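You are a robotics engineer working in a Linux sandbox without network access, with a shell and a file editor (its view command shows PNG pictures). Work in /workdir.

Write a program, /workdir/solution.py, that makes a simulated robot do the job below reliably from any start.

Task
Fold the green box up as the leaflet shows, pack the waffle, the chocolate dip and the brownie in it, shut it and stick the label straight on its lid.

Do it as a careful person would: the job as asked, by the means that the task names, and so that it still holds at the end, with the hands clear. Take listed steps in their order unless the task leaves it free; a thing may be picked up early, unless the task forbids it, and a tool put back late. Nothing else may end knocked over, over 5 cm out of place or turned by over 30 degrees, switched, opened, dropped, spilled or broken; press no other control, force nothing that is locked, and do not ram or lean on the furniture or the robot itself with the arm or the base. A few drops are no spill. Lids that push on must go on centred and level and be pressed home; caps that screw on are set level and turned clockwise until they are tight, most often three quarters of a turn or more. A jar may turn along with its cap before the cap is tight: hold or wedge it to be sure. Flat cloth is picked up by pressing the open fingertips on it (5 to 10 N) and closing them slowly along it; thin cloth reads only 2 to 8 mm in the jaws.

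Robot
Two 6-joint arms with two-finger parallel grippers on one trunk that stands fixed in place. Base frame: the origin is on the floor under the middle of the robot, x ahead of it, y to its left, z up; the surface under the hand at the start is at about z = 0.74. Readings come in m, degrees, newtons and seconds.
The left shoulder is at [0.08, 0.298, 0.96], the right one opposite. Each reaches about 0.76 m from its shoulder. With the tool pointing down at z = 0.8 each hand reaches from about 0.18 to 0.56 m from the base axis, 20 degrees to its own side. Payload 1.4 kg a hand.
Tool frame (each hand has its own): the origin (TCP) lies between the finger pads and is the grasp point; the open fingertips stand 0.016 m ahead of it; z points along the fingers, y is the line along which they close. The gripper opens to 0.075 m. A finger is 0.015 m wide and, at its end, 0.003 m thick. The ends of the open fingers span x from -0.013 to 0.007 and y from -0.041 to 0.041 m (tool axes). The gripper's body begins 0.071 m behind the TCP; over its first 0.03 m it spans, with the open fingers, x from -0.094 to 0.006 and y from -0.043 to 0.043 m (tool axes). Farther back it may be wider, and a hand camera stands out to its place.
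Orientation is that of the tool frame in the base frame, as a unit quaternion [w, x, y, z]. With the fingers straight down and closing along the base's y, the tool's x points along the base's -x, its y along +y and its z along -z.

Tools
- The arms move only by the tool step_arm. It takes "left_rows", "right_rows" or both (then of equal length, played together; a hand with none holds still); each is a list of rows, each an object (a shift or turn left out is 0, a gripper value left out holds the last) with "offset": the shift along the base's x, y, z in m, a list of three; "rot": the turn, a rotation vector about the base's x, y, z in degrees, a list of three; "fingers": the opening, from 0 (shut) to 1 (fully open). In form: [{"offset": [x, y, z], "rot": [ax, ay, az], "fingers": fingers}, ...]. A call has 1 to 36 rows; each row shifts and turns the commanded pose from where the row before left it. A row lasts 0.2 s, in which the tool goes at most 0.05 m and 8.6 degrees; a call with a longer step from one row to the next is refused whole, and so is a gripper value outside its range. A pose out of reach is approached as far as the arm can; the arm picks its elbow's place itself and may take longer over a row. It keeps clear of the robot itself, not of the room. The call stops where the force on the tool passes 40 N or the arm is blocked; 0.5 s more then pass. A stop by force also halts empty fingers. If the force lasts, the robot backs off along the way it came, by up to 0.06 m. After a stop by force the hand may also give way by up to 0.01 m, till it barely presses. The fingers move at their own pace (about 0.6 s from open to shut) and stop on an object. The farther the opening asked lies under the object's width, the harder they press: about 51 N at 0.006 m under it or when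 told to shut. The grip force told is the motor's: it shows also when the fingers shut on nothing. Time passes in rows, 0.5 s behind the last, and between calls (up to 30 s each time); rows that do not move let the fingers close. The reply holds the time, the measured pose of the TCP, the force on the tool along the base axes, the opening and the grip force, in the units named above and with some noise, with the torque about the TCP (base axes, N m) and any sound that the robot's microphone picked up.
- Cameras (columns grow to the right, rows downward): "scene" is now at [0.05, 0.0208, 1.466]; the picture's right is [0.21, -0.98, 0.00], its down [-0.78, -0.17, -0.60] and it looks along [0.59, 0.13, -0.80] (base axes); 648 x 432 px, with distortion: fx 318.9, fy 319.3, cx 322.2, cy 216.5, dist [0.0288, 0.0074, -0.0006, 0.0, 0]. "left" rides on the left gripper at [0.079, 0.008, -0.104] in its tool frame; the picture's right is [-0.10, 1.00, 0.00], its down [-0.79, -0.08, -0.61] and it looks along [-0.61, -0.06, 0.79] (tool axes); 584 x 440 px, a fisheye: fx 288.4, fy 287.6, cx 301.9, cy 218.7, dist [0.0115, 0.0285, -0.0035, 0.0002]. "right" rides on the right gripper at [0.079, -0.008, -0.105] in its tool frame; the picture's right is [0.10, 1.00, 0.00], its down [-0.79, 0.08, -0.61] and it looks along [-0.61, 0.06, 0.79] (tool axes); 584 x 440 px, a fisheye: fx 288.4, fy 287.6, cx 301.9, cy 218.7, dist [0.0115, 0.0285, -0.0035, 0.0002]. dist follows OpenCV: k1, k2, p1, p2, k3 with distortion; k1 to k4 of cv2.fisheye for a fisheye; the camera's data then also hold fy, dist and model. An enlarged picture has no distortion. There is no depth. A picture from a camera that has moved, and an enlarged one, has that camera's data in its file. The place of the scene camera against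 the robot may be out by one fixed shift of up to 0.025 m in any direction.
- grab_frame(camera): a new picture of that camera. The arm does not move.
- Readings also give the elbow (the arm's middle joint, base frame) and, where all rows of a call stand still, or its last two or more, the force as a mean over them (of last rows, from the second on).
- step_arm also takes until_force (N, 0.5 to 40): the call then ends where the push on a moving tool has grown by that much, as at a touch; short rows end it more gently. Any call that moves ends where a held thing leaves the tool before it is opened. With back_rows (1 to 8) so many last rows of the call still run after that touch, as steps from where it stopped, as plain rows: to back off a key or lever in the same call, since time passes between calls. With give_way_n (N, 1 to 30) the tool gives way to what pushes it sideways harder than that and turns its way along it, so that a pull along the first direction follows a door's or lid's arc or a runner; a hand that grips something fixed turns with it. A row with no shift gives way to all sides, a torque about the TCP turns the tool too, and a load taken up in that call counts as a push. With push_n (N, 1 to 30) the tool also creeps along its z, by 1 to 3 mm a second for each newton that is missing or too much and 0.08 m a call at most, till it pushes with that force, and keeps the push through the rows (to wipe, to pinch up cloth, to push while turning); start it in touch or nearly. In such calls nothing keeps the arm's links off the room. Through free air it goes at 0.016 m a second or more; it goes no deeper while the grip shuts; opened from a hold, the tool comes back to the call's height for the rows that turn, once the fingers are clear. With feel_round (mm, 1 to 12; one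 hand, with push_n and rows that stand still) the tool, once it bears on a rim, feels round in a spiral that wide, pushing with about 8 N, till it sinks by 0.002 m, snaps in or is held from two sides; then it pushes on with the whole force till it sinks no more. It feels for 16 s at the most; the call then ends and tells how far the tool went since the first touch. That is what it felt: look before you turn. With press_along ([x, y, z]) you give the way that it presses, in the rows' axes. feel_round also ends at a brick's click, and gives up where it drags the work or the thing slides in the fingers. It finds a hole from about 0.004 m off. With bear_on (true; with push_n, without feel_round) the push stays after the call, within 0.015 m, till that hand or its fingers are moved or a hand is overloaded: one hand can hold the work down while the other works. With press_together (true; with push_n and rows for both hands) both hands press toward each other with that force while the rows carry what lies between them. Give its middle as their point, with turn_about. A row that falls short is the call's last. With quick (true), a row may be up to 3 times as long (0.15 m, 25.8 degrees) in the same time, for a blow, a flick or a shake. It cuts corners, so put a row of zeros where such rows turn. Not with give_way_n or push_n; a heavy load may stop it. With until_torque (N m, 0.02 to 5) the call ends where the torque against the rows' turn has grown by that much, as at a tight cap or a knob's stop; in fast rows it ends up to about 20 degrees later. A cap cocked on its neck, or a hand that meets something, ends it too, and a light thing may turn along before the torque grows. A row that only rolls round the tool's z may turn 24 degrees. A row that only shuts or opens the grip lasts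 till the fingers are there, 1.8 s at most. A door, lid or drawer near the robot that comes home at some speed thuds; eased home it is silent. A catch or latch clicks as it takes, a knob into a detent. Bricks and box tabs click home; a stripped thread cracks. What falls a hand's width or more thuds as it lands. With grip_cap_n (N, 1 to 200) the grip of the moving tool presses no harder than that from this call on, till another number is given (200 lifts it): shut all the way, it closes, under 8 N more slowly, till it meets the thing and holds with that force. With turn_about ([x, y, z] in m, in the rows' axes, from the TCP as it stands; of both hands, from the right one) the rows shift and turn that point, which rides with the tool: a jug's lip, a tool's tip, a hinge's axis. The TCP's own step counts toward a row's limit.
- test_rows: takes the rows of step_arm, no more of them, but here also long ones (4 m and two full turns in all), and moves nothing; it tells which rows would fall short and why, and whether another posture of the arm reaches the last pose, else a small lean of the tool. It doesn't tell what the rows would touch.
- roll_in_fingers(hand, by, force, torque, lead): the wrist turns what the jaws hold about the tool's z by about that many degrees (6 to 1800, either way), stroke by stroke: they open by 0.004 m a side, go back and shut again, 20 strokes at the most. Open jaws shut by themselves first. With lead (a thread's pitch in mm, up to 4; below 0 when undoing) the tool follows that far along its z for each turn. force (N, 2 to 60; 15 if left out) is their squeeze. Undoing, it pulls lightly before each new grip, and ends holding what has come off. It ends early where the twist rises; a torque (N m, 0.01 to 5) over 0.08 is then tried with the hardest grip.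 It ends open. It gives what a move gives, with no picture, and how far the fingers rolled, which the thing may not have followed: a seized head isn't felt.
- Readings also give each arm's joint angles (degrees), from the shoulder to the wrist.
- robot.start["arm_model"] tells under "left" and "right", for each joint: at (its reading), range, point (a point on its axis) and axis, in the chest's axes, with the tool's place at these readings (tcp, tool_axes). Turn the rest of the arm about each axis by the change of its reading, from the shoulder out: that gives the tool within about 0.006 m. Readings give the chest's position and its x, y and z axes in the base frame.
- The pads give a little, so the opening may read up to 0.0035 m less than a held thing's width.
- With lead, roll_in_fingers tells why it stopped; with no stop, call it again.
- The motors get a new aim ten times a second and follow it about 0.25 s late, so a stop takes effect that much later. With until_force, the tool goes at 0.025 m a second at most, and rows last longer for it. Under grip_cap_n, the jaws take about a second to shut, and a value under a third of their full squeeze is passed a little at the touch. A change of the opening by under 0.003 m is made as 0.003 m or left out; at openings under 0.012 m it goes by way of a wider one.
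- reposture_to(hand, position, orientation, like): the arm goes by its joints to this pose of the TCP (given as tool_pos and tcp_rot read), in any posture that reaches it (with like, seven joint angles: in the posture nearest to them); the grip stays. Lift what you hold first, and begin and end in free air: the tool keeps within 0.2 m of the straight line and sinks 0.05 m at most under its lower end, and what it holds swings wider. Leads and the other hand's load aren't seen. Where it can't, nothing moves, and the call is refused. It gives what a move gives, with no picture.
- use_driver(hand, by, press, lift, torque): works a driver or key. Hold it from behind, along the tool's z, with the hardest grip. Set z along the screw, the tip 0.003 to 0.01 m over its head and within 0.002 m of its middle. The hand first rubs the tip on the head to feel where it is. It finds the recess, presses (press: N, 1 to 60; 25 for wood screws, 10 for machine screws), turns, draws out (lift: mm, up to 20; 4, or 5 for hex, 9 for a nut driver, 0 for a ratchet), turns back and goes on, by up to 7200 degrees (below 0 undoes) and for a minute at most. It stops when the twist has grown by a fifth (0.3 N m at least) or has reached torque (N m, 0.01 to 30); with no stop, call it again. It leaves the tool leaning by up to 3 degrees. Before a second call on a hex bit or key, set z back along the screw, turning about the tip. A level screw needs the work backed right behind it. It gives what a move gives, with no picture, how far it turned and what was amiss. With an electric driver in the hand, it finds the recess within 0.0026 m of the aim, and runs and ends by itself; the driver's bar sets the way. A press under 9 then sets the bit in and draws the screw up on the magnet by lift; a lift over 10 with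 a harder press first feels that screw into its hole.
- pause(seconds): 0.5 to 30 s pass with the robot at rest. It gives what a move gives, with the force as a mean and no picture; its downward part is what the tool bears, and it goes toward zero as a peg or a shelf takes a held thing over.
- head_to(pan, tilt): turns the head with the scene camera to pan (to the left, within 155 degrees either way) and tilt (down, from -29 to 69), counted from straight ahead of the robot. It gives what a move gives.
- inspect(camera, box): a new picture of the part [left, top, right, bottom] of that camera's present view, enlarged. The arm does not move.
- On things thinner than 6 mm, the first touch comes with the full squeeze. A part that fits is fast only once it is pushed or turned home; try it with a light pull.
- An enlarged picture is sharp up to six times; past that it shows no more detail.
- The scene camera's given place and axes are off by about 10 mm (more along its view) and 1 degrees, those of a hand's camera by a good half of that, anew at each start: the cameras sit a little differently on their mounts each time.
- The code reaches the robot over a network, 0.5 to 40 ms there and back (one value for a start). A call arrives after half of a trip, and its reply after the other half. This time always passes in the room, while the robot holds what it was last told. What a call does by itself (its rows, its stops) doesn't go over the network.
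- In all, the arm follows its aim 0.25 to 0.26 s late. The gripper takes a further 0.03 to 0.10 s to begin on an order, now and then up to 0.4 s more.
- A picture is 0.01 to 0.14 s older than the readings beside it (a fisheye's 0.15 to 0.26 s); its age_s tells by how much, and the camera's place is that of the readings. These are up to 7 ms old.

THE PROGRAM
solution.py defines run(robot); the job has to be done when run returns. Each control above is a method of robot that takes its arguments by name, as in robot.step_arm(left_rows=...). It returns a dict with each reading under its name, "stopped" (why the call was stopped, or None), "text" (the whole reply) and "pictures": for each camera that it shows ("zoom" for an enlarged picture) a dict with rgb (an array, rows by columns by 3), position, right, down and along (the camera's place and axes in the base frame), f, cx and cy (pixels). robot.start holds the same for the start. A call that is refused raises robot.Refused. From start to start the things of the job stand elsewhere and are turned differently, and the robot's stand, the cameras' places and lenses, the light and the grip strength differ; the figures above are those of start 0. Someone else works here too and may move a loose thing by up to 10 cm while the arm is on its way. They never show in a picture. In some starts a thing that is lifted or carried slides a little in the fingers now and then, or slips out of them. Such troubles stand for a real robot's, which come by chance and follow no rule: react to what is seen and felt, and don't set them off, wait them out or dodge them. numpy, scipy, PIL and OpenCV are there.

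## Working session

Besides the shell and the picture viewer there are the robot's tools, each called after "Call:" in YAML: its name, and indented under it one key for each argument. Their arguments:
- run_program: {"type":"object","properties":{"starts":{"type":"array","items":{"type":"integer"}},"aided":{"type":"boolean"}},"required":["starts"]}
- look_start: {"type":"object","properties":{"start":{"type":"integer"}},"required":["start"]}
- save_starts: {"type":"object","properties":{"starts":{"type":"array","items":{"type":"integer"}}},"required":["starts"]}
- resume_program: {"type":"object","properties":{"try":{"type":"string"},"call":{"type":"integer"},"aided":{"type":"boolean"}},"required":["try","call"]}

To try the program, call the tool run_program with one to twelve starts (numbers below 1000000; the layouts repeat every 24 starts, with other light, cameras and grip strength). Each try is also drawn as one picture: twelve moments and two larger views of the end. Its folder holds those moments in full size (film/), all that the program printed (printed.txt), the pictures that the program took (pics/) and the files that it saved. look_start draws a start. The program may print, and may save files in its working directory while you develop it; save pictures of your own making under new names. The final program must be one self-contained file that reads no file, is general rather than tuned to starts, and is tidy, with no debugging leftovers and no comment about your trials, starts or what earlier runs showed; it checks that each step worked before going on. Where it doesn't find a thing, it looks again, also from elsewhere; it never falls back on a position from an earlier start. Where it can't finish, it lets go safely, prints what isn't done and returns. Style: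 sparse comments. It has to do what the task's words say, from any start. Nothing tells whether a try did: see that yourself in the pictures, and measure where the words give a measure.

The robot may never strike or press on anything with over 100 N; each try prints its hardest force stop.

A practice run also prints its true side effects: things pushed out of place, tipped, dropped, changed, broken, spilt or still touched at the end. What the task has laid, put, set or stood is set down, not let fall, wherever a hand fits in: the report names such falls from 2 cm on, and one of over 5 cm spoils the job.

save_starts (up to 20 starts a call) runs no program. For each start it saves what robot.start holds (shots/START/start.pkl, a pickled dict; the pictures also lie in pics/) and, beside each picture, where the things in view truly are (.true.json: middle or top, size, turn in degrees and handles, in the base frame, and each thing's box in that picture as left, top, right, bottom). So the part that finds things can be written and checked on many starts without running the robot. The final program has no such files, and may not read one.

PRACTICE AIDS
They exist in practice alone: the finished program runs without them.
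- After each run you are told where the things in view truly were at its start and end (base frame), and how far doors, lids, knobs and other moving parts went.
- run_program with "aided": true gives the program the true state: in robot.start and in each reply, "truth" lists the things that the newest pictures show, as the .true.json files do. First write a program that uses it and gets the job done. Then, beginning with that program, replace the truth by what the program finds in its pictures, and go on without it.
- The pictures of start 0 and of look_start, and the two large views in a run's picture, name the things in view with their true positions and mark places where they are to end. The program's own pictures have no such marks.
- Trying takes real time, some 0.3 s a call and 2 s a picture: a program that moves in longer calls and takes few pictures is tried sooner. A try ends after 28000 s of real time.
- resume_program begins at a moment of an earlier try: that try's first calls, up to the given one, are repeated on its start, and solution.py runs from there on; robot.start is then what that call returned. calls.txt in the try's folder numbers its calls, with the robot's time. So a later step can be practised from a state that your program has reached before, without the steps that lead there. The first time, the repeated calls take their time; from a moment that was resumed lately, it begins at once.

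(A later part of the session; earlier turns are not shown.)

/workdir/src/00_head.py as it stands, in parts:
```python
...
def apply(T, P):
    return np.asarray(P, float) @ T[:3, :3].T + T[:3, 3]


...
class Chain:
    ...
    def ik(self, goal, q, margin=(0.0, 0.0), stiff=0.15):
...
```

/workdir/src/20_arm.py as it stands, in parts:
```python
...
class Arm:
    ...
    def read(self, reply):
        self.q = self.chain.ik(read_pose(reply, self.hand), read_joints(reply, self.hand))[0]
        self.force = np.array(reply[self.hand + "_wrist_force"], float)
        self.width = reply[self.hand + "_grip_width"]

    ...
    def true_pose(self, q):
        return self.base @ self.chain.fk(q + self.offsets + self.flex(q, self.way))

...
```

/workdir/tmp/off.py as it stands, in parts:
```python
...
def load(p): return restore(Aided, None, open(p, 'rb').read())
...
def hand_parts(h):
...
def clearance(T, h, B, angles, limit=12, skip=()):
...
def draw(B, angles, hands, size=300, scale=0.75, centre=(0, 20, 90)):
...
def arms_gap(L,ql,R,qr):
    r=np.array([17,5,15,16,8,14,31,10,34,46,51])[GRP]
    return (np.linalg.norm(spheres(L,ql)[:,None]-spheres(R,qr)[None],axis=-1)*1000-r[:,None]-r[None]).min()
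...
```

```bash
cd /workdir; sed -n 57,65p runs/079_start2/log.txt | cut -c1-200; sed -n 69,80p runs/079_start3/log.txt | cut -c1-200; cat tmp/mv.py; cat exp/dev.py | cut -c1-260
```

```text
[273] == fold_right
[277] look [470.  40.] -97 F=82 feL=92 beL=95 oL=34 tL=26 iL=4 feR=-42 beR=1
[289] flat box [0.469, 0.039, 0.741] -98 tilt 0 | F=82 feL=92 beL=95 oL=34 tL=26 beR=172 wR=1 r tip [26.6 84.3  8.2] err [ 5.7  0.3 -0. ] F [ 1. -2. 10.] w75
[292] look bearR [470.  40.] -97 F=82 feL=92 beL=95 oL=34 tL=26 iL=4 feR=-42 beR=97 wR=1?
[298] look [471.  40.] -97 F=82 feL=92 beL=95 oL=34 tL=26 iL=4 feR=-42 beR=97 wR=1?
[304] look [471.  39.] -97 F=82 feL=92 beL=95 oL=34 tL=26 iL=4 feR=-42 beR=97 wR=1?
[310] look [471.  39.] -97 F=82 feL=92 beL=95 oL=34 tL=26 iL=4 feR=-42 beR=97 wR=1?
[316] look [471.  39.] -97 F=82 feL=92 beL=95 oL=34 tL=26 iL=4 feR=-42 beR=97 wR=1?
[316] TROUBLE the box can't be held down ['    ~~~~~~~~~~^^^^^^^^^^^^^^^^^^^^^^^^^^^^^^^^^^^^^^^', '    (hold or self.hold)(self.other(arm))', '  File "solution.py", line 1294, in hold']
[275] == lock_sides
[282] wall 8 0.65 box [0.413, 0.044, 0.741] -91 tilt 0 | F=92 B=7 feL=92 beL=96 oL=31 beR=95 oR=31 tR=12 iR=25 wR=1 r tip [ 98.  101.4  34. ] err [ 0.4 -0.4 -8.7] F [-3.  8. -4.] w2
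[283] wall 22 0.65 box [0.413, 0.044, 0.741] -91 tilt 0 | F=92 B=21 feL=92 beL=96 oL=31 beR=94 oR=31 tR=12 iR=25 wR=1 r tip [97.9 91.2 42.7] err [ 0.3  0.8 -8.4] F [-2.  9. -4.] w2
[284] STOPPED stopped in row 4 (left hand): the force on the tool passed its limit at 40 N (the readings are from after the stop); the commanded pose is now the measured one
[284] trying stopped in row 4 (left hand): the force on the tool passed its limit at 40 N (the readings are from after the stop); the commanded pose is now the measured one
[291] look back [405.  46.] -95 F=92 B=4 lid=-2 feL=92? beL=96 oL=29? tL=29? iL=5? feR=91 beR=93 oR=29 tR=12 iR=25 wR=1
[296] look back bearR [405.  46.] -94 F=92? B=4? lid=-2? feL=92 beL=96? oL=29 tL=29 iL=5 feR=91? beR=93? oR=32? tR=12 iR=25 wR=1?
[300] look [413.  41.] -95 F=92 B=4 lid=-2? feL=92 beL=96 oL=29 tL=29 iL=5 feR=91 beR=93 oR=29 tR=12? iR=25? wR=1?
[306] look [419.  35.] -95 F=92 B=5 lid=-2? feL=91 beL=96 oL=29 tL=29 iL=5 feR=91 beR=93 oR=29 tR=12? iR=25? wR=1?
[312] look [424.  30.] -94 F=92 B=6 lid=-2? feL=91 beL=96 oL=29 tL=29 iL=5 feR=91 beR=93 oR=29 tR=12? iR=25? wR=1?
[318] look [428.  25.] -93 F=92 B=6 lid=-2? feL=91 beL=96 oL=29 tL=29 iL=5 feR=91 beR=93 oR=29 tR=12? iR=25? wR=1?
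[318] TROUBLE the box can't be held down ['                     ~~~~~~~~~~~~~~~^^', '    self.hold(L)', '  File "solution.py", line 1294, in hold']
exec(open('/workdir/tmp/off.py').read())
run,a,b=sys.argv[1],int(sys.argv[2]),int(sys.argv[3]); d=glob.glob('runs/%s*'%run)[0]
j=load(d+'/ck_end.pkl'); M=pickle.load(open(d+'/moves.pkl','rb'))
vs=sorted(glob.glob(d+'/v*.pkl')); v=[f for f in vs if int(os.path.basename(f)[1:4])<=a]; B=pickle.load(open(v[-1],'rb'))['B'] if v else j.B
for m in M:
    if len(m)>8 and a<=m[8]<=b:
        arm=j.left if m[0]=='left' else j.right; arm.way=m[7]; arm.strain=m[10]
        q=arm.chain.ik(m[2],m[3])[0]; T=inv(B)@arm.true_pose(q); G=inv(B)@m[9]
        tips=[apply(T,TIP+[0,s*m[11]/2,0])*1000 for s in (-1,1)]
        print(m[8],m[0][0],'tips',*np.round(tips,1)[:1+(m[11]>0.01)],'lag',np.round((apply(G,TIP)-apply(T,TIP))*1000,1),'F',np.round(B[:3,:3].T@m[4]),'q',np.round(np.degrees(q)).astype(int),m[12])
import pickle, base64, os, traceback, time, zlib
np.set_printoptions(linewidth=200, suppress=True, precision=1)
LOG = open('log.txt', 'w')
def note(*a):
    print('[%d]' % Dev.n, *[np.round(x, 2) if isinstance(x, (float, np.floating, np.ndarray)) else x for x in a], file=LOG, flush=True)
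def moved(r):
    new={t['name'].replace('green box ', ''): t for t in r.get('truth',[])}
    return ' '.join('%s=%.0f'%(SHORT[k],t['now']) for k,t in new.items() if k in SHORT and k in Dev.truth and abs(t['now']-Dev.truth[k]['now'])>0.7)
class Dev:
    n = 0
    moves = []
    job = None
    truth = {}
    known = {}
    def __init__(self, robot): self.r = robot; self.start = robot.start; self.Refused = robot.Refused
    def __getattr__(self, name):
        def call(**k):
            Dev.n += 1
            r = getattr(self.r, name)(**k)
            if r.get('stopped'): note('STOPPED', r['stopped'])
            extra = [l for l in r['text'].splitlines() if not l.startswith(('t:', 'left_', 'right_', 'chest', 'head pan', 'left joints', 'right joints', 'stops so far', 'stopped in'))]
            if name == 'step_arm' and extra: note('TEXT', extra)
            if name == 'step_arm' and Dev.job is not None:
                for a in Dev.job.arms:
                    if a.hand + '_rows' in k: Dev.moves.append((a.hand, a.told.copy(), read_pose(r, a.hand), read_joints(r, a.hand), r[a.hand + '_wrist_force'], r[a.hand + '_ft_torque'], a.aim.copy(), a.way.copy(), Dev.n, a.goal.copy(), a.strain.copy(), r[a.ha
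            if 'truth' in r: Dev.truth = {t['name'].replace('green box ', ''): t for t in r['truth']}; Dev.known.update({k: dict(t, call=Dev.n) for k, t in Dev.truth.items()})
            return r
        return call
def ckpt(job, name):
    r = job.robot; job.robot = None; job.reply = None
    w = job.wide; keep = {k: w.__dict__.pop(k) for k in ('rgb', 'smooth', 'light', 'green', 'greenness') if k in w.__dict__}
    d = dict(job.__dict__); d['arms'] = [dict(a.__dict__, chain=a.chain.__dict__) for a in job.arms]; d.pop('left'); d.pop('right'); d['wide'] = dict(w.__dict__)
    pickle.dump((Dev.n, d), open('ck_%s.pkl' % name, 'wb')); job.robot = r; w.__dict__.update(keep)
    note('CKPT', name, 'call', Dev.n)
def restore(cls, robot, blob):
    Dev.n, d = pickle.loads(blob)
    job = cls.__new__(cls); job.__dict__.update(d); job.robot = robot; job.clicks = 0
    def mk(c, dd):
        o = c.__new__(c); o.__dict__.update(dd); return o
    job.arms = [mk(Arm, dict(dict(load=np.zeros(3), strain=np.zeros(6), contact=TIP, cargo=np.zeros((0, 3))), **dict(a, chain=mk(Chain, a['chain'])))) for a in d['arms']]; job.left, job.right = job.arms; job.wide = mk(View, d['wide'])
    return job
SHORT = {'front wall': 'F', 'back wall': 'B', 'lid': 'lid', 'tuck flap': 'tuck'}
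for s_ in ('left', 'right'):
    for a_, b_ in (('front ear', 'fe'), ('back ear', 'be'), ('outer wall', 'o'), ('wall top', 't'), ('inner wall', 'i'), ('lid wing', 'w')): SHORT[s_ + ' ' + a_] = b_ + s_[0].upper()
SHOW = []
def truth_line():
    t = Dev.truth
    if 'green box' not in t: return ''
    b = t['green box']
    return 'box %s %.0f tilt %s | ' % (b['centre'], b['yaw'], b['tilt']) + ' '.join('%s=%.0f' % (SHORT[k], t[k]['now']) for k in SHORT if k in t and abs(t[k]['now'])>0.5 and (SHORT[k] in SHOW or not SHOW))
def arm_line(job, arms=None):
    return ' '.join('%s tip %s err %s F %s w%.0f' % (a.hand[0], np.round(apply(inv(job.B) @ a.T, TIP) * 1000, 1), np.round(job.B[:3, :3].T @ (apply(a.T, TIP) - apply(a.goal, TIP)) * 1000, 1), np.round(job.B[:3, :3].T @ a.force), a.width * 1000) for a in (job.a
SNAPS = []
def snap(job, name, pts=None, cam=None, arms=None):
    if cam: v = job.hand_view(cam)
    else: v = job.zoom(apply(job.B, (np.array([[-200, -130, 0], [200, -130, 0], [-200, 150, 150], [200, 150, 150]]) if pts is None else np.array(pts)) / 1000))
    im = cv2.resize(v.rgb[:, :, ::-1], (648, 436)); im = (255 * (im / 255.) ** 0.7).astype(np.uint8)
    cv2.putText(im, name, (5, 20), 0, 0.7, (0, 255, 255), 2); SNAPS.append(im)
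    note(name, truth_line(), arm_line(job, arms))
    return v
def sheet():
    for k in range(0, len(SNAPS), 9):
        ims = SNAPS[k:k + 9]; ims = ims + [np.zeros_like(ims[0])] * (-len(ims) % 3)
        g = np.vstack([np.hstack(ims[i:i + 3]) for i in range(0, len(ims), 3)])
        cv2.imwrite('sheet%d.jpg' % (k // 9), cv2.resize(g, None, fx=0.8, fy=0.8, interpolation=cv2.INTER_AREA))
def run(robot):
    robot = Dev(robot); cls = globals().get('Aided', Job)
    try:
        job = restore(cls, robot, zlib.decompress(base64.b64decode(CK))) if 'CK' in globals() else cls(robot)
        Dev.job = job
        experiment(job)
    except Exception:
        note(traceback.format_exc())
    try: ckpt(job, 'end')
    except Exception: pass
    sheet(); pickle.dump(Dev.moves, open('moves.pkl', 'wb'))
def closeup(job, arm, name, point, half=22):
    v = View(job.robot.start['pictures'][arm.hand]) if False else None
    if not hasattr(job, 'fish'):
        w = job.hand_view(arm); job.fish = dict(f=w.f, c=w.c, model=w.model, dist=w.dist)
    w = View.__new__(View); w.__dict__.update(job.fish)
    p = w.project(np.array([point]), arm.mount)[0]
    r = job.robot.inspect(camera=arm.hand, box=[int(p[0] - half * 1.5), int(p[1] - half), int(p[0] + half * 1.5), int(p[1] + half)])
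    im = cv2.resize(np.asarray(r['pictures']['zoom']['rgb'])[:, :, ::-1], (648, 436)); im = (255 * (im / 255.) ** 0.6).astype(np.uint8)
    cv2.putText(im, name, (5, 20), 0, 0.7, (0, 255, 255), 2); SNAPS.append(im)
NAMES = {'front wall': 'front', 'back wall': 'back', 'lid': 'lid', 'tuck flap': 'tuck'}
for s_, c_ in (('left', 'L'), ('right', 'R')):
    for a_, b_ in (('front ear', 'fear'), ('back ear', 'bear'), ('outer wall', 'outer'), ('wall top', 'top'), ('inner wall', 'inner'), ('lid wing', 'wing')): NAMES[s_ + ' ' + a_] = b_ + c_
def true_B():
    t = Dev.truth; b = t['green box']
    P, Q = [(0, 0)], [b['centre'][:2]]
    for k, p in (('front wall', (0, -61.6)), ('back wall', (0, 61.6)), ('left outer wall', (-103.3, 0)), ('right outer wall', (103.3, 0))):
        if k in t: P.append(p); Q.append(t[k]['pivot'][:2])
    P, Q = np.array(P) / 1000, np.array(Q)
    f = least_squares(lambda x: np.r_[((P @ rz(x[2])[:2, :2].T + x[:2] - Q) * 1000).ravel(), wrap(x[2] - b['yaw'])], [*b['centre'][:2], b['yaw']]).x
    return pose([f[0], f[1], TABLE + CARD], rz(f[2]))
def tlook(j, tag='', arms=None, pic=None):
    """dev: pose and angles from the truth"""
    if pic is None: j.scene()
    else: snap(j, tag, pic, arms=arms or [])
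    if not hasattr(j, 'toff'): j.toff = j.B @ inv(true_B()); note('toff', j.toff[:3, 3] * 1000)
    if 'green box' in Dev.truth: j.B = j.toff @ true_B()
    for k, n in NAMES.items():
        if k in Dev.truth: j.angles[n] = Dev.truth[k]['now']
    if pic is None: note(tag, truth_line(), arm_line(j, arms) if arms else '')
```

```bash
cd /workdir; python3 tmp/mv.py 079_start0 86 89; echo; python3 tmp/mv.py 079_start0 126 134;  echo; python3 tmp/mv.py 079_start0 140 151; diff src/60_fold.py src_bak_074/60_fold.py | grep -n "overbend\|def hold" ; diff <(sed -n '/def overbend_front_wall/,/def crease_front_ear/p' src/60_fold.py) <(sed -n '/def overbend_front_wall/,/def crease_front_ear/p' src_bak_071/60_fold.py)
```

```text
86 r tips [28.7 17.9  8.4] lag [ 1.3  2.1 -1.4] F [-0.  0.  2.] q [32 64 60 40 65 32] 
87 r tips [29.5 17.2 -0.7] lag [0.5 2.8 0.7] F [ 0. -1.  1.] q [32 65 60 39 65 32] 
88 r tips [29.4 17.8 -1.1] lag [0.6 2.2 1.1] F [-1.  1. 20.] q [32 66 61 39 66 31] 

127 l tips [ -46.5 -150.7    2.9] lag [6.5 4.4 3.1] F [-1.  0.  2.] q [ 59  23 141   3 111 -31] 
128 l tips [ -39.  -146.4    5.5] lag [-1.   0.1  0.5] F [ 1.  1. -1.] q [ 59  23 140   3 111 -31] 
129 l tips [ -40.4 -126.4    3.1] lag [0.4 3.1 2.9] F [-2. -2.  2.] q [ 55  24 137   2 109 -35] 
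130 l tips [ -41.4 -114.5   25.3] lag [1.4 8.7 5.6] F [ 0. -4. -4.] q [ 52  20 134  10 107 -38] F=39
131 l tips [-42.3 -80.8  49.5] lag [ 2.3 -3.6 -0.5] F [ 0. -3. -5.] q [ 48  19 130  12 108 -42] F=74
132 l tips [-42.3 -55.   52.5] lag [ 2.3 -1.9  1.3] F [-3. -7.  0.] q [ 44  21 126  13 107 -46] F=101
133 l tips [-38.7 -33.1  46.4] lag [-1.3  2.4 -2.2] F [2. 1. 1.] q [ 42  25 122  12 106 -49] F=122 feL=1 beR=1 tL=1
134 r tips [28.1 19.1 -1.1] lag [1.6 0.7 1.1] F [-1.  0. 17.] q [32 66 60 39 65 32] F=79 feL=10

140 r tips [ 27.4 -17.6  -0.4] lag [1.7 1.  0.4] F [-1. -1. -1.] q [32 66 60 38 64 32] 
141 r tips [ 29.6 -19.7  13.6] lag [-0.5  3.1  6.4] F [-1.  2. -1.] q [32 64 60 41 65 32] 
142 r tips [34.8 16.7  3.5] lag [-4.8  3.3  3.5] F [-0. -0.  1.] q [30 72 44 48 66 33] 
143 r tips [35.1 16.4 -1.4] lag [-5.1  3.6  1.4] F [ 2. -3.  3.] q [30 73 45 47 66 33] 
144 r tips [34.6 17.4 -1.9] lag [-4.6  2.6  1.9] F [ 1. -1. 22.] q [30 73 44 47 67 33] 
146 l tips [ -45.  -121.    38.1] lag [ 5.   7.5 -0.4] F [0. 0. 2.] q [ 46  20 132   9 106 -46] 
147 l tips [ -40.4 -115.7   36.9] lag [0.4 2.2 0.8] F [-3. -2.  1.] q [ 46  20 132   7 106 -47] 
148 l tips [-38.5 -92.2  37.8] lag [-1.5  1.7 -0.1] F [-1. -2.  1.] q [ 43  22 129   7 105 -51] 
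149 l tips [-39.5 -63.6  51.9] lag [-0.5  6.7  1.9] F [-1. -5.  0.] q [ 39  24 120  15 102 -54] F=92
150 l tips [-38.1 -35.4  44. ] lag [-1.9  4.8  0.2] F [2. 1. 1.] q [ 37  29 115  14 102 -57] F=125 feL=1
151 r tips [33.7 17.  -1.9] lag [-3.7  3.   1.9] F [ 2. -2. 18.] q [30 73 44 47 66 33] 
19c19
<         for torque in (0.9, 1.15, 1.35, 1.5):
---
>         for torque in (0.9, 1.15, 1.35, 1.55):
21c21,23
<             if np.linalg.norm(arm.force) > 30:
---
>             _, y, z = apply(inv(self.B) @ arm.T, TIP) - mm(0, -61.6, 0)
>             self.trace("flat", arm)
>             if np.degrees(np.arctan2(z, y)) < 18.5 or np.linalg.norm(arm.force) > 33:
23,24d24
<         self.bear({arm: arm.load}, 12)
<         self.trace("flat", arm)
```

```bash
cd /workdir; for s in 6 13 16 19; do echo "=== $s"; grep -v "CKPT\|route\| roll box\| wall [0-9]\|palm\|leaned\|dragged\|before box\|clasped \[" runs/079_start$s/log.txt | sed 's/box \[[^]]*\] -\?[0-9]* tilt/t/' | grep -i "==\|trying\|TROUBLE\|stop\|look" | cut -c1-150 | awk '{print}' | sed -n '1,200p' | grep -v "look fearL\|look bear" | cut -c1-110 | tail -42; done
```

```text
=== 6
[90] look [421. 121.] -91 
[137] look front [422. 115.] -91 F=23 feL=28? beL=94
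[158] look front [422. 115.] -91 F=94 feL=-44? beL=94 tL=1? feR=-44 beR=1
[181] look outerL [422. 113.] -90 F=82 feL=92 beL=94 oL=30 tL=29? iL=4? feR=-43 beR=1
[184] == fold_right
[188] look [424. 112.] -91 F=82 feL=92 beL=94 oL=30 tL=29 iL=4 feR=-43 beR=1
[210] look fearR [424. 112.] -90 F=76 feL=92 beL=94 oL=30 tL=29 iL=4 feR=90 beR=96 wR=1?
[223] look outerR [424. 112.] -90 F=76 feL=92 beL=94 oL=30 tL=29 iL=4 feR=90 beR=96 oR=1 tR=-1? iR=-1? wR=1?
[236] look outerR [424. 112.] -90 F=76 feL=92 beL=94 oL=30 tL=29 iL=4 feR=90 beR=96 oR=1 tR=-1? iR=-1? wR=1?
[249] look outerR [424. 112.] -90 F=76 feL=92 beL=94 oL=29 tL=28 iL=4 feR=90 beR=96 tR=16? iR=-1? wR=1?
[260] look outerR [424. 112.] -90 F=76 feL=92 beL=94 oL=29 tL=28 iL=4 feR=90 beR=96 oR=33 tR=25? iR=1? wR=1?
[265] look front [424. 112.] -90 F=92 feL=92 beL=94 oL=29 tL=28 iL=4 feR=90 beR=96 oR=33 tR=25? iR=1? wR=1?
[265] == lock_sides
[288] look back [427. 114.] -96 F=92 B=57 feL=92? beL=94 oL=29? tL=28? iL=4? feR=90 beR=94 oR=32 tR=25 iR=1 wR
[293] look back bearR [435. 115.] -97 F=92 B=26? feL=92 beL=94? oL=28 tL=28 iL=4 feR=90? beR=94? oR=31? tR=25?
[297] look [428. 115.] -98 F=91 B=24 feL=92 beL=94 oL=28 tL=28 iL=4 feR=90 beR=94 oR=31 tR=25? iR=1?
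[316] look back [434. 116.] -101 F=91 B=90 lid=-1 feL=92? beL=94 oL=28? tL=28? iL=4? feR=89 beR=95 oR=31 tR=25
[339] look outerR [434. 111.] -100 F=91 B=90 lid=-1 feL=90 beL=90 oL=90 tL=89 iL=92 wL=-2 feR=86? beR=96 oR=28
[369] look [438. 116.] -99 F=91 B=90? lid=-1? feL=90 beL=90 oL=90 tL=88 iL=91 wL=-1 feR=90? beR=90? oR=90? tR=
[369] == turn_for_packing
[376] look [437. 114.] -99 F=91 B=90 feL=90 beL=90 oL=90 tL=89 iL=92 wL=-1 feR=90? beR=90? oR=95? tR=80? iR=99
[385] look [474.  34.] -65 F=91? B=90? feL=90 beL=90? oL=90 tL=86 iL=94? wL=-1 feR=90? beR=90? oR=90? tR=80? i
[385] == pack_food
[431] trying the food has slipped out
[534] == fold_wings
[541] look [476.  35.] -64 F=91 B=90 feL=90 beL=90 oL=90 tL=86 iL=94 wL=-1 feR=90? beR=90? oR=95? tR=80? iR=99
[546] look [436.  18.] -92 F=91 B=90 feL=90 beL=90 oL=90 tL=86 iL=94 wL=-1 feR=90? beR=90? oR=95? tR=80? iR=99
[556] look wingR [435.  18.] -92 F=91 B=90 lid=-1 feL=90 beL=90 oL=90 tL=86 iL=94 wL=-1 feR=90? beR=90? oR=95?
[568] look wingR [436.  18.] -92 F=90 B=90 feL=90 beL=90 oL=90 tL=87 iL=94 wL=-1 feR=90? beR=90? oR=95? tR=80?
[579] look wingR [436.  19.] -92 F=90 B=90 lid=1 feL=90 beL=90 oL=90 tL=87 iL=94 wL=-1 feR=90? beR=90? oR=95? 
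[584] look [435.  19.] -92 F=90? B=90? feL=90 beL=90? oL=89? tL=86 iL=94? wL=-1 feR=90? beR=90? oR=90? tR=80? 
[590] look [436.  20.] -92 F=90 B=90 feL=90? beL=90? oL=90? tL=86? iL=94? wL=-1? feR=90 beR=90 oR=90 tR=81 iR=
[601] look wingL [436.  20.] -92 F=90 B=90 lid=1 feL=90? beL=90? oL=90? tL=86? iL=94? wL=52? feR=90 beR=90 oR=
[612] look wingL [436.  20.] -93 F=90 B=90 feL=90? beL=90? oL=90? tL=86? iL=94? wL=88? feR=90 beR=90 oR=90 tR=
[612] == shut_lid
[656] trying the jaws have not got over the tuck flap
[665] look lid tuck [439.  21.] -93 F=90? B=90? lid=2? tuck=61? feL=90 beL=90? oL=89? tL=86 iL=94? wL=88 feR=9
[671] look [440.  21.] -93 F=90 B=90 lid=2 tuck=61? feL=90? beL=90? oL=90? tL=86? iL=94? wL=88? feR=90 beR=90 
[709] look lid tuck [431.  16.] -97 F=89? B=91? lid=91? tuck=88? feL=90 beL=90? oL=90? tL=86 iL=94? wL=88? feR
[717] look lid [431.  16.] -97 F=89? B=91? lid=91? tuck=89? feL=90 beL=90? oL=90? tL=86 iL=94? wL=88? feR=90? 
[717] == stick_label
[761] look [401.  22.] -105 F=89? B=91? lid=91? tuck=88? feL=90 beL=90? oL=89? tL=86 iL=94? wL=89? feR=90? beR
=== 13
[74] look [497.  17.] 23 
[87] look [536.  40.] 6 
[121] look [494.  36.] -31 oL=1?
[134] look [447.  48.] -73 
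[144] look [457.  57.] -79 
[154] look [450.  59.] -82 
[164] look [444.  60.] -84 
[172] look [435.  63.] -88 
[198] == fold_left
[202] look [435.  63.] -88 
[240] look front [437.  56.] -85 F=18 feL=29? beL=93
[262] look front [442.  57.] -88 F=93 feL=-43? beL=93 tL=1? feR=-43 beR=1
[286] look outerL [442.  57.] -87 F=82 feL=92 beL=93 oL=23 tL=25? iL=3? feR=-42 beR=1
[289] == fold_right
[293] look [443.  56.] -87 F=82 feL=92 beL=93 oL=23 tL=25 iL=3 feR=-42 beR=1
[316] look fearR [443.  57.] -87 F=75 feL=92 beL=93 oL=23 tL=25 iL=3 feR=91 beR=97 wR=1?
[329] look outerR [443.  57.] -87 F=75 feL=92 beL=93 oL=23 tL=25 iL=3 feR=91 beR=97 oR=34 tR=22? iR=7? wR=1?
[334] look front [443.  57.] -87 F=92 feL=92 beL=93 oL=23 tL=25 iL=3 feR=91 beR=97 oR=34 tR=22? iR=7? wR=1?
[334] == lock_sides
[357] look back [427.  53.] -89 F=92 B=87 lid=-1 feL=92? beL=93 oL=23? tL=25? iL=3? feR=87 beR=100 oR=19 tR=21
[381] look outerL [429.  48.] -89 F=91 B=89 lid=-1 feL=89? beL=90 oL=52? tL=36? iL=71? wL=-2? feR=86 beR=101 o
[404] look outerR [430.  42.] -87 F=91 B=89 lid=-1 feL=90 beL=90 oL=90 tL=90 iL=90 wL=-1 feR=86? beR=97 oR=25?
[433] look [427.  41.] -88 F=91? B=89? lid=-1? feL=90 beL=90 oL=90 tL=89 iL=90 wL=-1 feR=90? beR=90? oR=90? tR
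[433] == turn_for_packing
[440] look [426.  38.] -88 F=91 B=89 lid=-1 feL=90 beL=90 oL=90 tL=89 iL=92 wL=-1 feR=90? beR=90? oR=95? tR=82
[447] look [469.  27.] -67 F=91? B=89? lid=-1? feL=90? beL=90? oL=90? tL=87 iL=92? wL=-1 feR=90? beR=90? oR=90
[447] == pack_food
[591] == fold_wings
[600] look [467.  27.] -68 F=90 B=89 lid=-1 feL=90 beL=90 oL=90 tL=87 iL=93 wL=-1 feR=90? beR=90? oR=95? tR=82
[605] look [434.  19.] -91 F=90 B=89 lid=-1 feL=90 beL=90 oL=90 tL=87 iL=93 wL=-1 feR=90? beR=90? oR=95? tR=82
[618] look wingR [436.  20.] -90 F=90 B=89 lid=-1 feL=90 beL=90 oL=90 tL=87 iL=93 wL=-1 feR=90? beR=90? oR=95?
[631] look wingR [436.  20.] -90 F=90 B=89 feL=90 beL=90 oL=90 tL=87 iL=93 wL=-1 feR=90? beR=90? oR=95? tR=82?
[636] look [435.  20.] -91 F=90? B=89? tuck=1? feL=90 beL=90? oL=90? tL=86 iL=93? wL=-1 feR=90? beR=90? oR=90?
[645] look [434.  22.] -91 F=90 B=89 tuck=1? feL=90? beL=90? oL=95? tL=86? iL=93 wL=-1? feR=90 beR=90 oR=90 tR
[658] look wingL [435.  22.] -92 F=90 B=89 tuck=1? feL=90? beL=90? oL=95? tL=86? iL=93 wL=52? feR=90 beR=90 oR
[671] look wingL [435.  22.] -91 F=90 B=89 tuck=1? feL=90? beL=90? oL=95? tL=86? iL=93 wL=87? feR=90 beR=90 oR
[671] == shut_lid
[715] look lid tuck [425.  25.] -93 F=90? B=91? lid=75? tuck=102? feL=90 beL=90? oL=90 tL=86 iL=93 wL=89 feR=9
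[726] look lid [425.  25.] -93 F=90? B=91? lid=77? tuck=100? feL=90 beL=90? oL=90 tL=86 iL=93? wL=89 feR=90? b
[733] look lid [425.  25.] -93 F=89? B=91? lid=91? tuck=89? feL=90 beL=90? oL=90 tL=86 iL=93? wL=89? feR=90? b
[733] == stick_label
[779] look [366.  26.] -116 F=89? B=91? lid=91? tuck=88? feL=90 beL=90? oL=90 tL=86 iL=93 wL=89 feR=90? beR=90
=== 16
[64] look [543.  61.] -135 
[81] look [508.  29.] -126 oR=1?
[93] look [477.  53.] -112 oR=1?
[104] look [458.  50.] -107 oL=1? oR=1?
[115] look [451.  61.] -102 oR=1?
[125] look [426.  76.] -93 
[125] == fold_left
[129] look [426.  76.] -93 
[191] look front [431.  64.] -89 F=23 feL=29? beL=93
[213] look front [431.  64.] -90 F=94 feL=-44? beL=93 tL=1? feR=-44 beR=1
[238] look outerL [431.  64.] -89 F=82 feL=91 beL=93 oL=32 tL=24? iL=4? feR=-43 beR=1
[241] == fold_right
[245] look [431.  64.] -89 F=82 feL=91 beL=93 oL=32 tL=24 iL=4 feR=-43? beR=1
[268] look fearR [431.  64.] -89 F=76 feL=91 beL=93 oL=32 tL=24 iL=4 feR=91 beR=96 wR=1?
[281] look outerR [431.  64.] -89 F=76 feL=91 beL=93 oL=32 tL=24 iL=4 feR=91 beR=96 oR=26 tR=31? iR=4? wR=1?
[286] look front [431.  64.] -89 F=92 feL=91 beL=93 oL=32 tL=24 iL=4 feR=91 beR=96 oR=26 tR=31? iR=4? wR=1?
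[286] == lock_sides
[312] look back [428.  66.] -92 F=92 B=88 lid=-1 feL=91? beL=93 oL=32? tL=24? iL=4? feR=87 beR=97 oR=20 tR=31 
[336] look outerR [427.  63.] -92 F=91 B=90 lid=-1 feL=90 beL=90 oL=90 tL=85 iL=96 wL=-2 feR=84? beR=96 oR=18?
[348] STOPPED stopped in row 4 (right hand): the held thing left the tool; the commanded pose is now the measu
[365] look [429.  71.] -91 F=91? B=90? lid=-1? feL=90 beL=90 oL=90 tL=84 iL=95 wL=-2 feR=90? beR=90? oR=90? tR
[365] == turn_for_packing
[372] look [429.  69.] -91 F=90 B=90 lid=-1 feL=90 beL=90 oL=90 tL=84 iL=97 wL=-1 feR=90? beR=90? oR=95? tR=86
[380] look [472.  27.] -66 F=90? B=90? feL=90? beL=90? oL=90? tL=80 iL=99? wL=-1 feR=90? beR=90? oR=90? tR=86?
[380] == pack_food
[472] == fold_wings
[480] look [471.  27.] -65 F=90 B=90 feL=90 beL=90 oL=90 tL=80 iL=100 wL=-1 feR=90? beR=90? oR=95? tR=86? iR=9
[485] look [438.  22.] -90 F=90 B=90 feL=90 beL=90 oL=90 tL=80 iL=101 wL=-1 feR=90? beR=90? oR=95? tR=86? iR=9
[498] look wingR [438.  22.] -90 F=90 B=89 lid=1 feL=90 beL=90 oL=90 tL=80 iL=101 wL=-1 feR=90? beR=90? oR=95?
[509] look wingR [438.  22.] -90 F=90 B=90 lid=-1 feL=90 beL=90 oL=90 tL=80 iL=101 wL=-1 feR=90? beR=90? oR=95
[514] look [437.  21.] -92 F=90? B=90? lid=-1? feL=90 beL=90? oL=90? tL=79 iL=101? wL=-1 feR=90? beR=90? oR=90
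[523] look [436.  20.] -91 F=90 B=90 lid=-1 feL=90? beL=90? oL=90? tL=79? iL=101? wL=-1? feR=90 beR=90 oR=90 t
[535] look wingL [437.  20.] -92 F=90 B=89 lid=1 feL=90? beL=90? oL=90? tL=79? iL=101? wL=52? feR=90 beR=90 oR
[546] look wingL [437.  20.] -92 F=90 B=90 feL=90? beL=90? oL=90? tL=79? iL=101? wL=86? feR=90 beR=90 oR=90 tR
[546] == shut_lid
[593] trying the jaws have not got over the tuck flap
[602] look lid tuck [437.  22.] -92 F=90? B=90? lid=2? tuck=64? feL=90 beL=90? oL=90? tL=79 iL=101? wL=86 feR=
[609] look [438.  23.] -92 F=90 B=90 lid=1 tuck=64 feL=90? beL=90? oL=90? tL=79? iL=101? wL=86? feR=90 beR=90 
[648] look lid tuck [430.  20.] -93 F=89? B=91? lid=91? tuck=89? feL=90 beL=90? oL=90? tL=79 iL=101? wL=87? fe
[656] look lid [430.  20.] -93 F=89? B=91? lid=91? tuck=89? feL=90 beL=90? oL=90? tL=79 iL=101? wL=87? feR=90?
[656] == stick_label
[704] look [432. -21.] -89 F=89? B=91? lid=91? tuck=89? feL=90? beL=90? oL=90? tL=79? iL=101? wL=89? feR=90 be
=== 19
[78] look [424.  28.] -97 oR=1?
[88] look [419.  46.] -92 oR=1?
[112] == fold_left
[116] look [420.  46.] -92 
[152] look front [419.  45.] -92 F=23 feL=28? beL=96
[173] look front [420.  44.] -92 F=94 feL=-44? beL=96 tL=1? feR=-44 beR=1
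[195] look outerL [420.  44.] -92 F=82 feL=92 beL=96 oL=13 tL=27? iL=5? feR=-43 beR=1
[204] look outerL [420.  44.] -92 F=82 feL=92 beL=96 oL=34 tL=29? iL=7? feR=-43 beR=1
[207] == fold_right
[211] look [423.  43.] -92 F=82 feL=92 beL=96 oL=33 tL=29 iL=7 feR=-43 beR=1
[233] look fearR [423.  43.] -92 F=76 feL=92 beL=96 oL=33 tL=29 iL=7 feR=91 beR=96 wR=1?
[246] look outerR [424.  43.] -92 F=76 feL=92 beL=96 oL=33 tL=29 iL=7 feR=91 beR=96 tR=21? iR=4? wR=1?
[256] look outerR [424.  43.] -92 F=76 feL=92 beL=96 oL=33 tL=29 iL=7 feR=91 beR=96 oR=34 tR=25? iR=6? wR=1?
[261] look front [424.  43.] -92 F=92 feL=92 beL=96 oL=33 tL=29 iL=7 feR=91 beR=96 oR=34 tR=25? iR=6? wR=1?
[261] == lock_sides
[284] look back [418.  43.] -96 F=92 B=66 feL=92? beL=96 oL=33? tL=29? iL=7? feR=91 beR=96 oR=33 tR=25 iR=6 wR
[289] look back bearR [414.  51.] -100 F=90? B=25? lid=-2? feL=92 beL=96? oL=32 tL=29 iL=7 feR=91? beR=96? oR=
[293] look [412.  50.] -100 F=90 B=25 lid=-2? feL=91 beL=96 oL=32 tL=29 iL=7 feR=91 beR=96 oR=32 tR=25? iR=6? 
[312] look back [415.  51.] -102 F=90 B=89 lid=-2 feL=91? beL=96 oL=32? tL=29? iL=7? feR=91 beR=98 oR=32 tR=25
[336] look outerR [419.  49.] -104 F=90 B=90 lid=-1 feL=90 beL=90 oL=90 tL=80 iL=100 wL=-2 feR=90? beR=96 oR=3
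[364] look [423.  54.] -102 F=90? B=90? lid=-1? feL=90 beL=90? oL=90 tL=80 iL=99 wL=-2 feR=90? beR=90? oR=90? 
[364] == turn_for_packing
[373] look [423.  54.] -102 F=90 B=90 lid=-1 feL=90 beL=90 oL=90 tL=80 iL=100 wL=-2 feR=90? beR=90? oR=95? tR=
[381] look [472.  24.] -66 F=90? B=90? lid=-1? feL=90? beL=90? oL=89? tL=80 iL=100? wL=-1 feR=90? beR=90? oR=9
[381] == pack_food
[471] == fold_wings
[478] look [471.  24.] -66 F=90 B=90 lid=-1 feL=90 beL=90 oL=90 tL=80 iL=100 wL=-1 feR=90? beR=90? oR=95? tR=8
[483] look [437.  22.] -91 F=90 B=90 lid=-1 feL=90 beL=90 oL=90 tL=80 iL=101 wL=-1 feR=90? beR=90? oR=95? tR=8
[496] look wingR [437.  22.] -91 F=90 B=89 feL=90 beL=90 oL=90 tL=80 iL=100 wL=-1 feR=90? beR=90? oR=95? tR=80
[505] look wingR [437.  22.] -91 F=90 B=90 feL=90 beL=90 oL=90 tL=80 iL=100 wL=-1 feR=90? beR=90? oR=95? tR=80
[510] look [436.  22.] -92 F=90? B=90? feL=90 beL=90? oL=90? tL=80 iL=99? wL=-1 feR=90? beR=90? oR=90? tR=80? 
[519] look [436.  22.] -92 F=90 B=90 feL=90? beL=90? oL=95? tL=80? iL=99 wL=-1? feR=90 beR=90 oR=90 tR=81 iR=1
[529] look wingL [436.  22.] -92 F=90 B=89 lid=-1 feL=90? beL=90? oL=95? tL=80? iL=99 wL=51? feR=90 beR=90 oR=
[541] look wingL [436.  22.] -92 F=90 B=90 feL=90? beL=90? oL=95? tL=80? iL=99 wL=88? feR=90 beR=90 oR=90 tR=8
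[541] == shut_lid
[588] trying the jaws have not got over the tuck flap
[597] look lid tuck [439.  22.] -91 F=90? B=90? lid=2? tuck=62? feL=90 beL=90? oL=89? tL=80 iL=99? wL=88? feR=
[606] look [439.  23.] -91 F=90 B=90 lid=2 tuck=62 feL=90? beL=90? oL=90? tL=80? iL=99? wL=88? feR=90 beR=90 o
[645] look lid tuck [434.  21.] -93 F=89? B=91? lid=91? tuck=88? feL=90 beL=90? oL=89? tL=80 iL=99? wL=89? feR
[655] look lid [434.  21.] -93 F=89? B=91? lid=91? tuck=88? feL=90 beL=90? oL=89? tL=80 iL=99? wL=89? feR=90? 
[655] == stick_label
[699] look [434.  21.] -93 F=89? B=91? lid=91? tuck=89? feL=90? beL=90? oL=89? tL=80 iL=99? wL=89? feR=90? beR
```

```bash
cd /workdir; diff <(sed -n '/def hold(/,/def let_go/p' src/60_fold.py) <(sed -n '/def hold(/,/def let_go/p' src_bak_078/60_fold.py); grep -c "STOPPED.*right hand.*40 N" runs/07[0-8]*/log.txt | grep -v ":0"; cat tmp/off.py | cut -c1-240; cat tmp/show.py | cut -c1-200; ls runs/079_start0 | grep -v "^v\|^ck"; ls runs/079_start0/film
```

```text
3c3
<         spot, along = ((30, 20, 0), (-0.55, 0, -1)) if arm is self.right else ((-18, 16, 0), (0.43, 0.62, -1))
---
>         spot, along = ((30, 20, 0), (-0.55, 0, -1)) if arm is self.right else ((-23, 17, 0), (0.36, 0.65, -1))
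runs/073_start4/log.txt:1
runs/073_start6/log.txt:1
runs/078_start19/log.txt:1
# offline helpers: exec(open('tmp/off.py').read())
import glob, pickle, os, sys
os.chdir('/workdir/tmp')
for f in sorted(glob.glob('/workdir/src/*.py')) + ['/workdir/exp/dev.py', '/workdir/exp/aid.py']: exec(open(f).read())
os.chdir('/workdir')
def load(p): return restore(Aided, None, open(p, 'rb').read())
def boxpts(x0, x1, y0, y1, z0, z1, d=8):
    g = np.stack(np.meshgrid(*[np.linspace(a, b, max(2, int((b - a) / d) + 1)) for a, b in ((x0, x1), (y0, y1), (z0, z1))]), -1).reshape(-1, 3)
    return g[np.any((g == g.min(0)) | (g == g.max(0)), 1)]
def hand_parts(h):
    parts = {}
    for s, n in ((-1, 'f-'), (1, 'f+')):
        P = []
        for z in np.arange(16, -72, -3.0):
            b = 16 - z; x0 = -1 - b * 0.9; t = 3 + 0.25 * b
            for x in np.linspace(x0, 7, int((7 - x0) / 4) + 2):
                P += [(x, s * h, z), (x, s * min(h + t, max(43, h + 3.5)), z)]
        parts[n] = np.array(P)
    parts['body'] = np.r_[boxpts(-94, 6, -43, 43, -101, -71), boxpts(-78, -8, -35, 35, -200, -101)]
    parts['cam'] = np.r_[boxpts(66, 94, -22, 22, -120, -92, 6), np.linspace([0, 0, -135], [75, 0, -112], 14)]
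    return {k: v / 1000 for k, v in parts.items()}
def seg_dist(P, a, b):
    t = np.clip((P - a) @ (b - a) / max((b - a) @ (b - a), 1e-12), 0, 1); return np.linalg.norm(P - a - t[:, None] * (b - a), axis=1)
def panel_dist(P, T, outline):
    Q = apply(inv(T), P); z = np.abs(Q[:, 2] + CARD / 2)
    e = np.min([seg_dist(Q[:, :2], a[:2], b[:2]) for a, b in zip(outline, np.roll(outline, -1, 0))], 0)
    return np.hypot(z, np.where(inside(outline, Q), 0, e)) - CARD / 2
def clearance(T, h, B, angles, limit=12, skip=()):
    out = []; poses = panel_poses(B, angles)
    for n, P in hand_parts(h).items():
        P = apply(T, P); d = (P[:, 2].min() - TABLE) * 1000
        if d < limit: out.append('%s/table %.0f' % (n, d))
        for k, (_, _, _, o) in PANELS.items():
            if k in skip or apply(poses[k], o)[:, 2].max() < TABLE + 0.004: continue
            d = panel_dist(P, poses[k], o).min() * 1000
            if d < limit: out.append('%s/%s %.0f' % (n, k, d))
    return ', '.join(out)
def reach(arm, T, q=None):
    q, miss = arm.solve(T, arm.aim if q is None else q)
    m = np.degrees(np.minimum(q - arm.chain.low, arm.chain.high - q))
    return q, ('OK ' if miss < 0.001 else 'MISS%.0f ' % (miss * 1000)) + 'j%d:%.0f' % (m[3:].argmin() + 4, m[3:].min())
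def draw(B, angles, hands, size=300, scale=0.75, centre=(0, 20, 90)):
    ims = []
    for ax in (np.array([[1, 0, 0], [0, 0, -1]]), np.array([[0, 1, 0], [0, 0, -1]]), np.array([[1, 0, 0], [0, -1, 0]])):
        im = np.full((size, int(size * 1.4), 3), 255, np.uint8)
        px = lambda P: np.round((apply(inv(B), P) * 1000 - centre) @ ax.T * scale + [size * 0.7, size / 2]).astype(np.int32)
        for k, T in panel_poses(B, angles).items(): cv2.polylines(im, [px(apply(T, PANELS[k][3]))], True, (0, 140, 0))
        for c, (T, h) in zip(((200, 0, 0), (0, 0, 200)), hands):
            for n, P in hand_parts(h).items(): cv2.polylines(im, [cv2.convexHull(px(apply(T, P)))], True, c)
        ims.append(im)
    return np.hstack(ims)
HP=np.array([(0,0,0),(3,38,12),(3,-38,12),(-45,0,-86),(-85,35,-86),(-85,-35,-86),(0,35,-86),(0,-35,-86),(79,0,-104),(-44,0,-140),(40,0,-120)])/1000
GRP=np.array([0,1,1,2,3,3,4,4,5,6,7,8,9,10])
def spheres(arm,q):
    T,P,A=arm.chain.frames(q); return np.r_[apply(T,HP),P[[3,4]],[(P[3]*3+P[2])/4]]
def body_gap(arm,q):
    S=spheres(arm,q)*1000; r=np.array([-58,-54,1,-31,-33,-39,-35,-53,-25,-19,-5])[GRP]
    f=lambda dx,dz: np.where((dx>0)|(dz>0),np.hypot(np.maximum(dx,0),np.maximum(dz,0)),np.maximum(dx,dz))
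    return (np.minimum(f(S[:,0]-224,S[:,2]-911),f(np.hypot(S[:,0]-65,np.abs(S[:,1])-300)-118,S[:,2]-1064))-r).min()
def arms_gap(L,ql,R,qr):
    r=np.array([17,5,15,16,8,14,31,10,34,46,51])[GRP]
    return (np.linalg.norm(spheres(L,ql)[:,None]-spheres(R,qr)[None],axis=-1)*1000-r[:,None]-r[None]).min()
def reach(arm, T, q=None):
    q, miss = arm.solve(T, arm.aim if q is None else q)
    m = np.degrees(np.minimum(q - arm.chain.low, arm.chain.high - q)); b = body_gap(arm, q)
    return q, ('OK ' if miss < 0.001 else 'MISS%.0f ' % (miss * 1000)) + 'j%d:%.0f' % (m[1:].argmin() + 2, m[1:].min()) + (' BODY%.0f' % b if b < 40 else '')
def overhang(T,h,P,normal):
    "how far the finger (z<65) sticks out along `normal` (box frame) beyond its tip"
    Q=apply(inv(P)@T,np.r_[hand_parts(h)['f-'],hand_parts(h)['f+']])*1000; d=Q@normal
    return d[(Q[:,2]>45)&(Q[:,2]<63)].max()-d[Q[:,2]<Q[:,2].min()+6].max()
import sys,glob,pickle,cv2,numpy as np
# show.py out cols RUN:call ...
ims=[]
for a in sys.argv[3:]:
    r,c=a.split(':')
    for f in sorted(glob.glob('/workdir/runs/%s*/v%03d_*.pkl'%(r,int(c))))[:1]:
        d=pickle.load(open(f,'rb')); im=cv2.imdecode(d['rgb'],1)[:,:,::-1]; im=(255*(im/255.)**0.75).astype(np.uint8)
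        s=min(760/im.shape[1],560/im.shape[0]); im=cv2.resize(im,None,fx=s,fy=s,interpolation=cv2.INTER_AREA); c_=np.zeros((560,760,3),np.uint8); c_[:im.shape[0],:im.shape[1]]=im[:560,:760]
        cv2.putText(c_,a+' '+d['tag'],(5,20),0,0.6,(0,255,255),2); ims.append(c_)
n=int(sys.argv[2]); ims+=[ims[0]*0]*(-len(ims)%n)
cv2.imwrite('/workdir/tmp/'+sys.argv[1],np.vstack([np.hstack(ims[i:i+n]) for i in range(0,len(ims),n)]))
calls.txt
film
film.png
log.txt
moves.pkl
pics
printed.txt
sheet0.jpg
solution.py
00_0s.png
01_33s.png
02_67s.png
03_90s.png
04_120s.png
05_168s.png
06_239s.png
07_333s.png
08_464s.png
09_549s.png
10_642s.png
11_749s.png
```

```bash
cd /workdir; cat > tmp/t20.py <<'E'
exec(open('/workdir/tmp/off.py').read())
def state(run, call):
    d=glob.glob('runs/%s*'%run)[0]; j=load(d+'/ck_end.pkl'); M=pickle.load(open(d+'/moves.pkl','rb')); out={}
    for m in M:
        if len(m)>8 and m[8]<=call:
            arm=j.left if m[0]=='left' else j.right; arm.way=m[7]; arm.strain=m[10]
            q=arm.chain.ik(m[2],m[3])[0]; out[m[0]]=(arm.true_pose(q),m[11],q)
    vs=sorted(glob.glob(d+'/v*.pkl')); v=[f for f in vs if int(os.path.basename(f)[1:4])<=call]; V=pickle.load(open(v[-1],'rb'))
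    return j,out,V
def hands_gap(a,b):
    r=[]
    for n,P in hand_parts(a[1]/2).items():
        for m,Q in hand_parts(b[1]/2).items():
            d=cKDTree(apply(a[0],P)).query(apply(b[0],Q))[0].min()*1000
            if d<25: r.append('%s/%s %.0f'%(n,m,d))
    return r
if __name__=='__main__' and len(sys.argv)>2:
    j,o,V=state(sys.argv[1],int(sys.argv[2])); ang=dict(V['angles']); ang.update(eval('dict(%s)'%(sys.argv[3] if len(sys.argv)>3 else '')))
    print(hands_gap(o['left'],o['right']), 'arms',arms_gap(j.left,o['left'][2],j.right,o['right'][2]))
    for h in o: print(h,clearance(o[h][0],o[h][1]/2,V['B'],ang,15))
    cv2.imwrite('tmp/out.jpg',draw(V['B'],ang,[(o[h][0],o[h][1]/2) for h in o],400,1.1))
E
python3 tmp/t20.py 079_start0 133 front=122,fearL=1; python3 tmp/t20.py 079_start9 135 front=122,fearL=1;python3 tmp/t20.py 079_start2 204 front=122,fearL=1; for s in 6 13 16 19 3; do grep "flat box.*F=1[56]" runs/079_start$s/log.txt | cut -c1-20; done; grep -n "^ *13[2-4]" runs/079_start0/calls.txt | cut -c1-300; grep toff runs/079_start*/log.txt
```

```text
['body/cam 15'] arms 37.752467857057525
left f-/front -0, f+/front -1
right f-/table -1, f+/table 0
['body/cam 14'] arms 37.21613906266661
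left f-/front -0, f+/front -0
right f-/table -1, f+/table 1
['f-/cam 25', 'body/cam 13'] arms 29.984383377568683
left f-/front -0, f+/front 0
right f-/table -1, f+/table 1
[154] flat box [0.42
[258] flat box [0.44
[209] flat box [0.42
[169] flat box [0.42
[202] flat box [0.41
132:132 214.2 s step_arm
133:133 215.7 s step_arm
134:134 216.9 s step_arm
runs/079_start0/log.txt:[42] toff [-4.2 -0.7  0. ]
runs/079_start13/log.txt:[42] toff [-3.1  1.9  0. ]
runs/079_start16/log.txt:[42] toff [ 5.  -5.1  0. ]
runs/079_start19/log.txt:[42] toff [-1.9 -1.8  0. ]
runs/079_start2/log.txt:[42] toff [ 1.6 -2.   0. ]
runs/079_start3/log.txt:[42] toff [ 4.3 -0.4  0. ]
runs/079_start6/log.txt:[42] toff [-8.   2.4  0. ]
runs/079_start9/log.txt:[42] toff [-1.5  1.   0. ]
```

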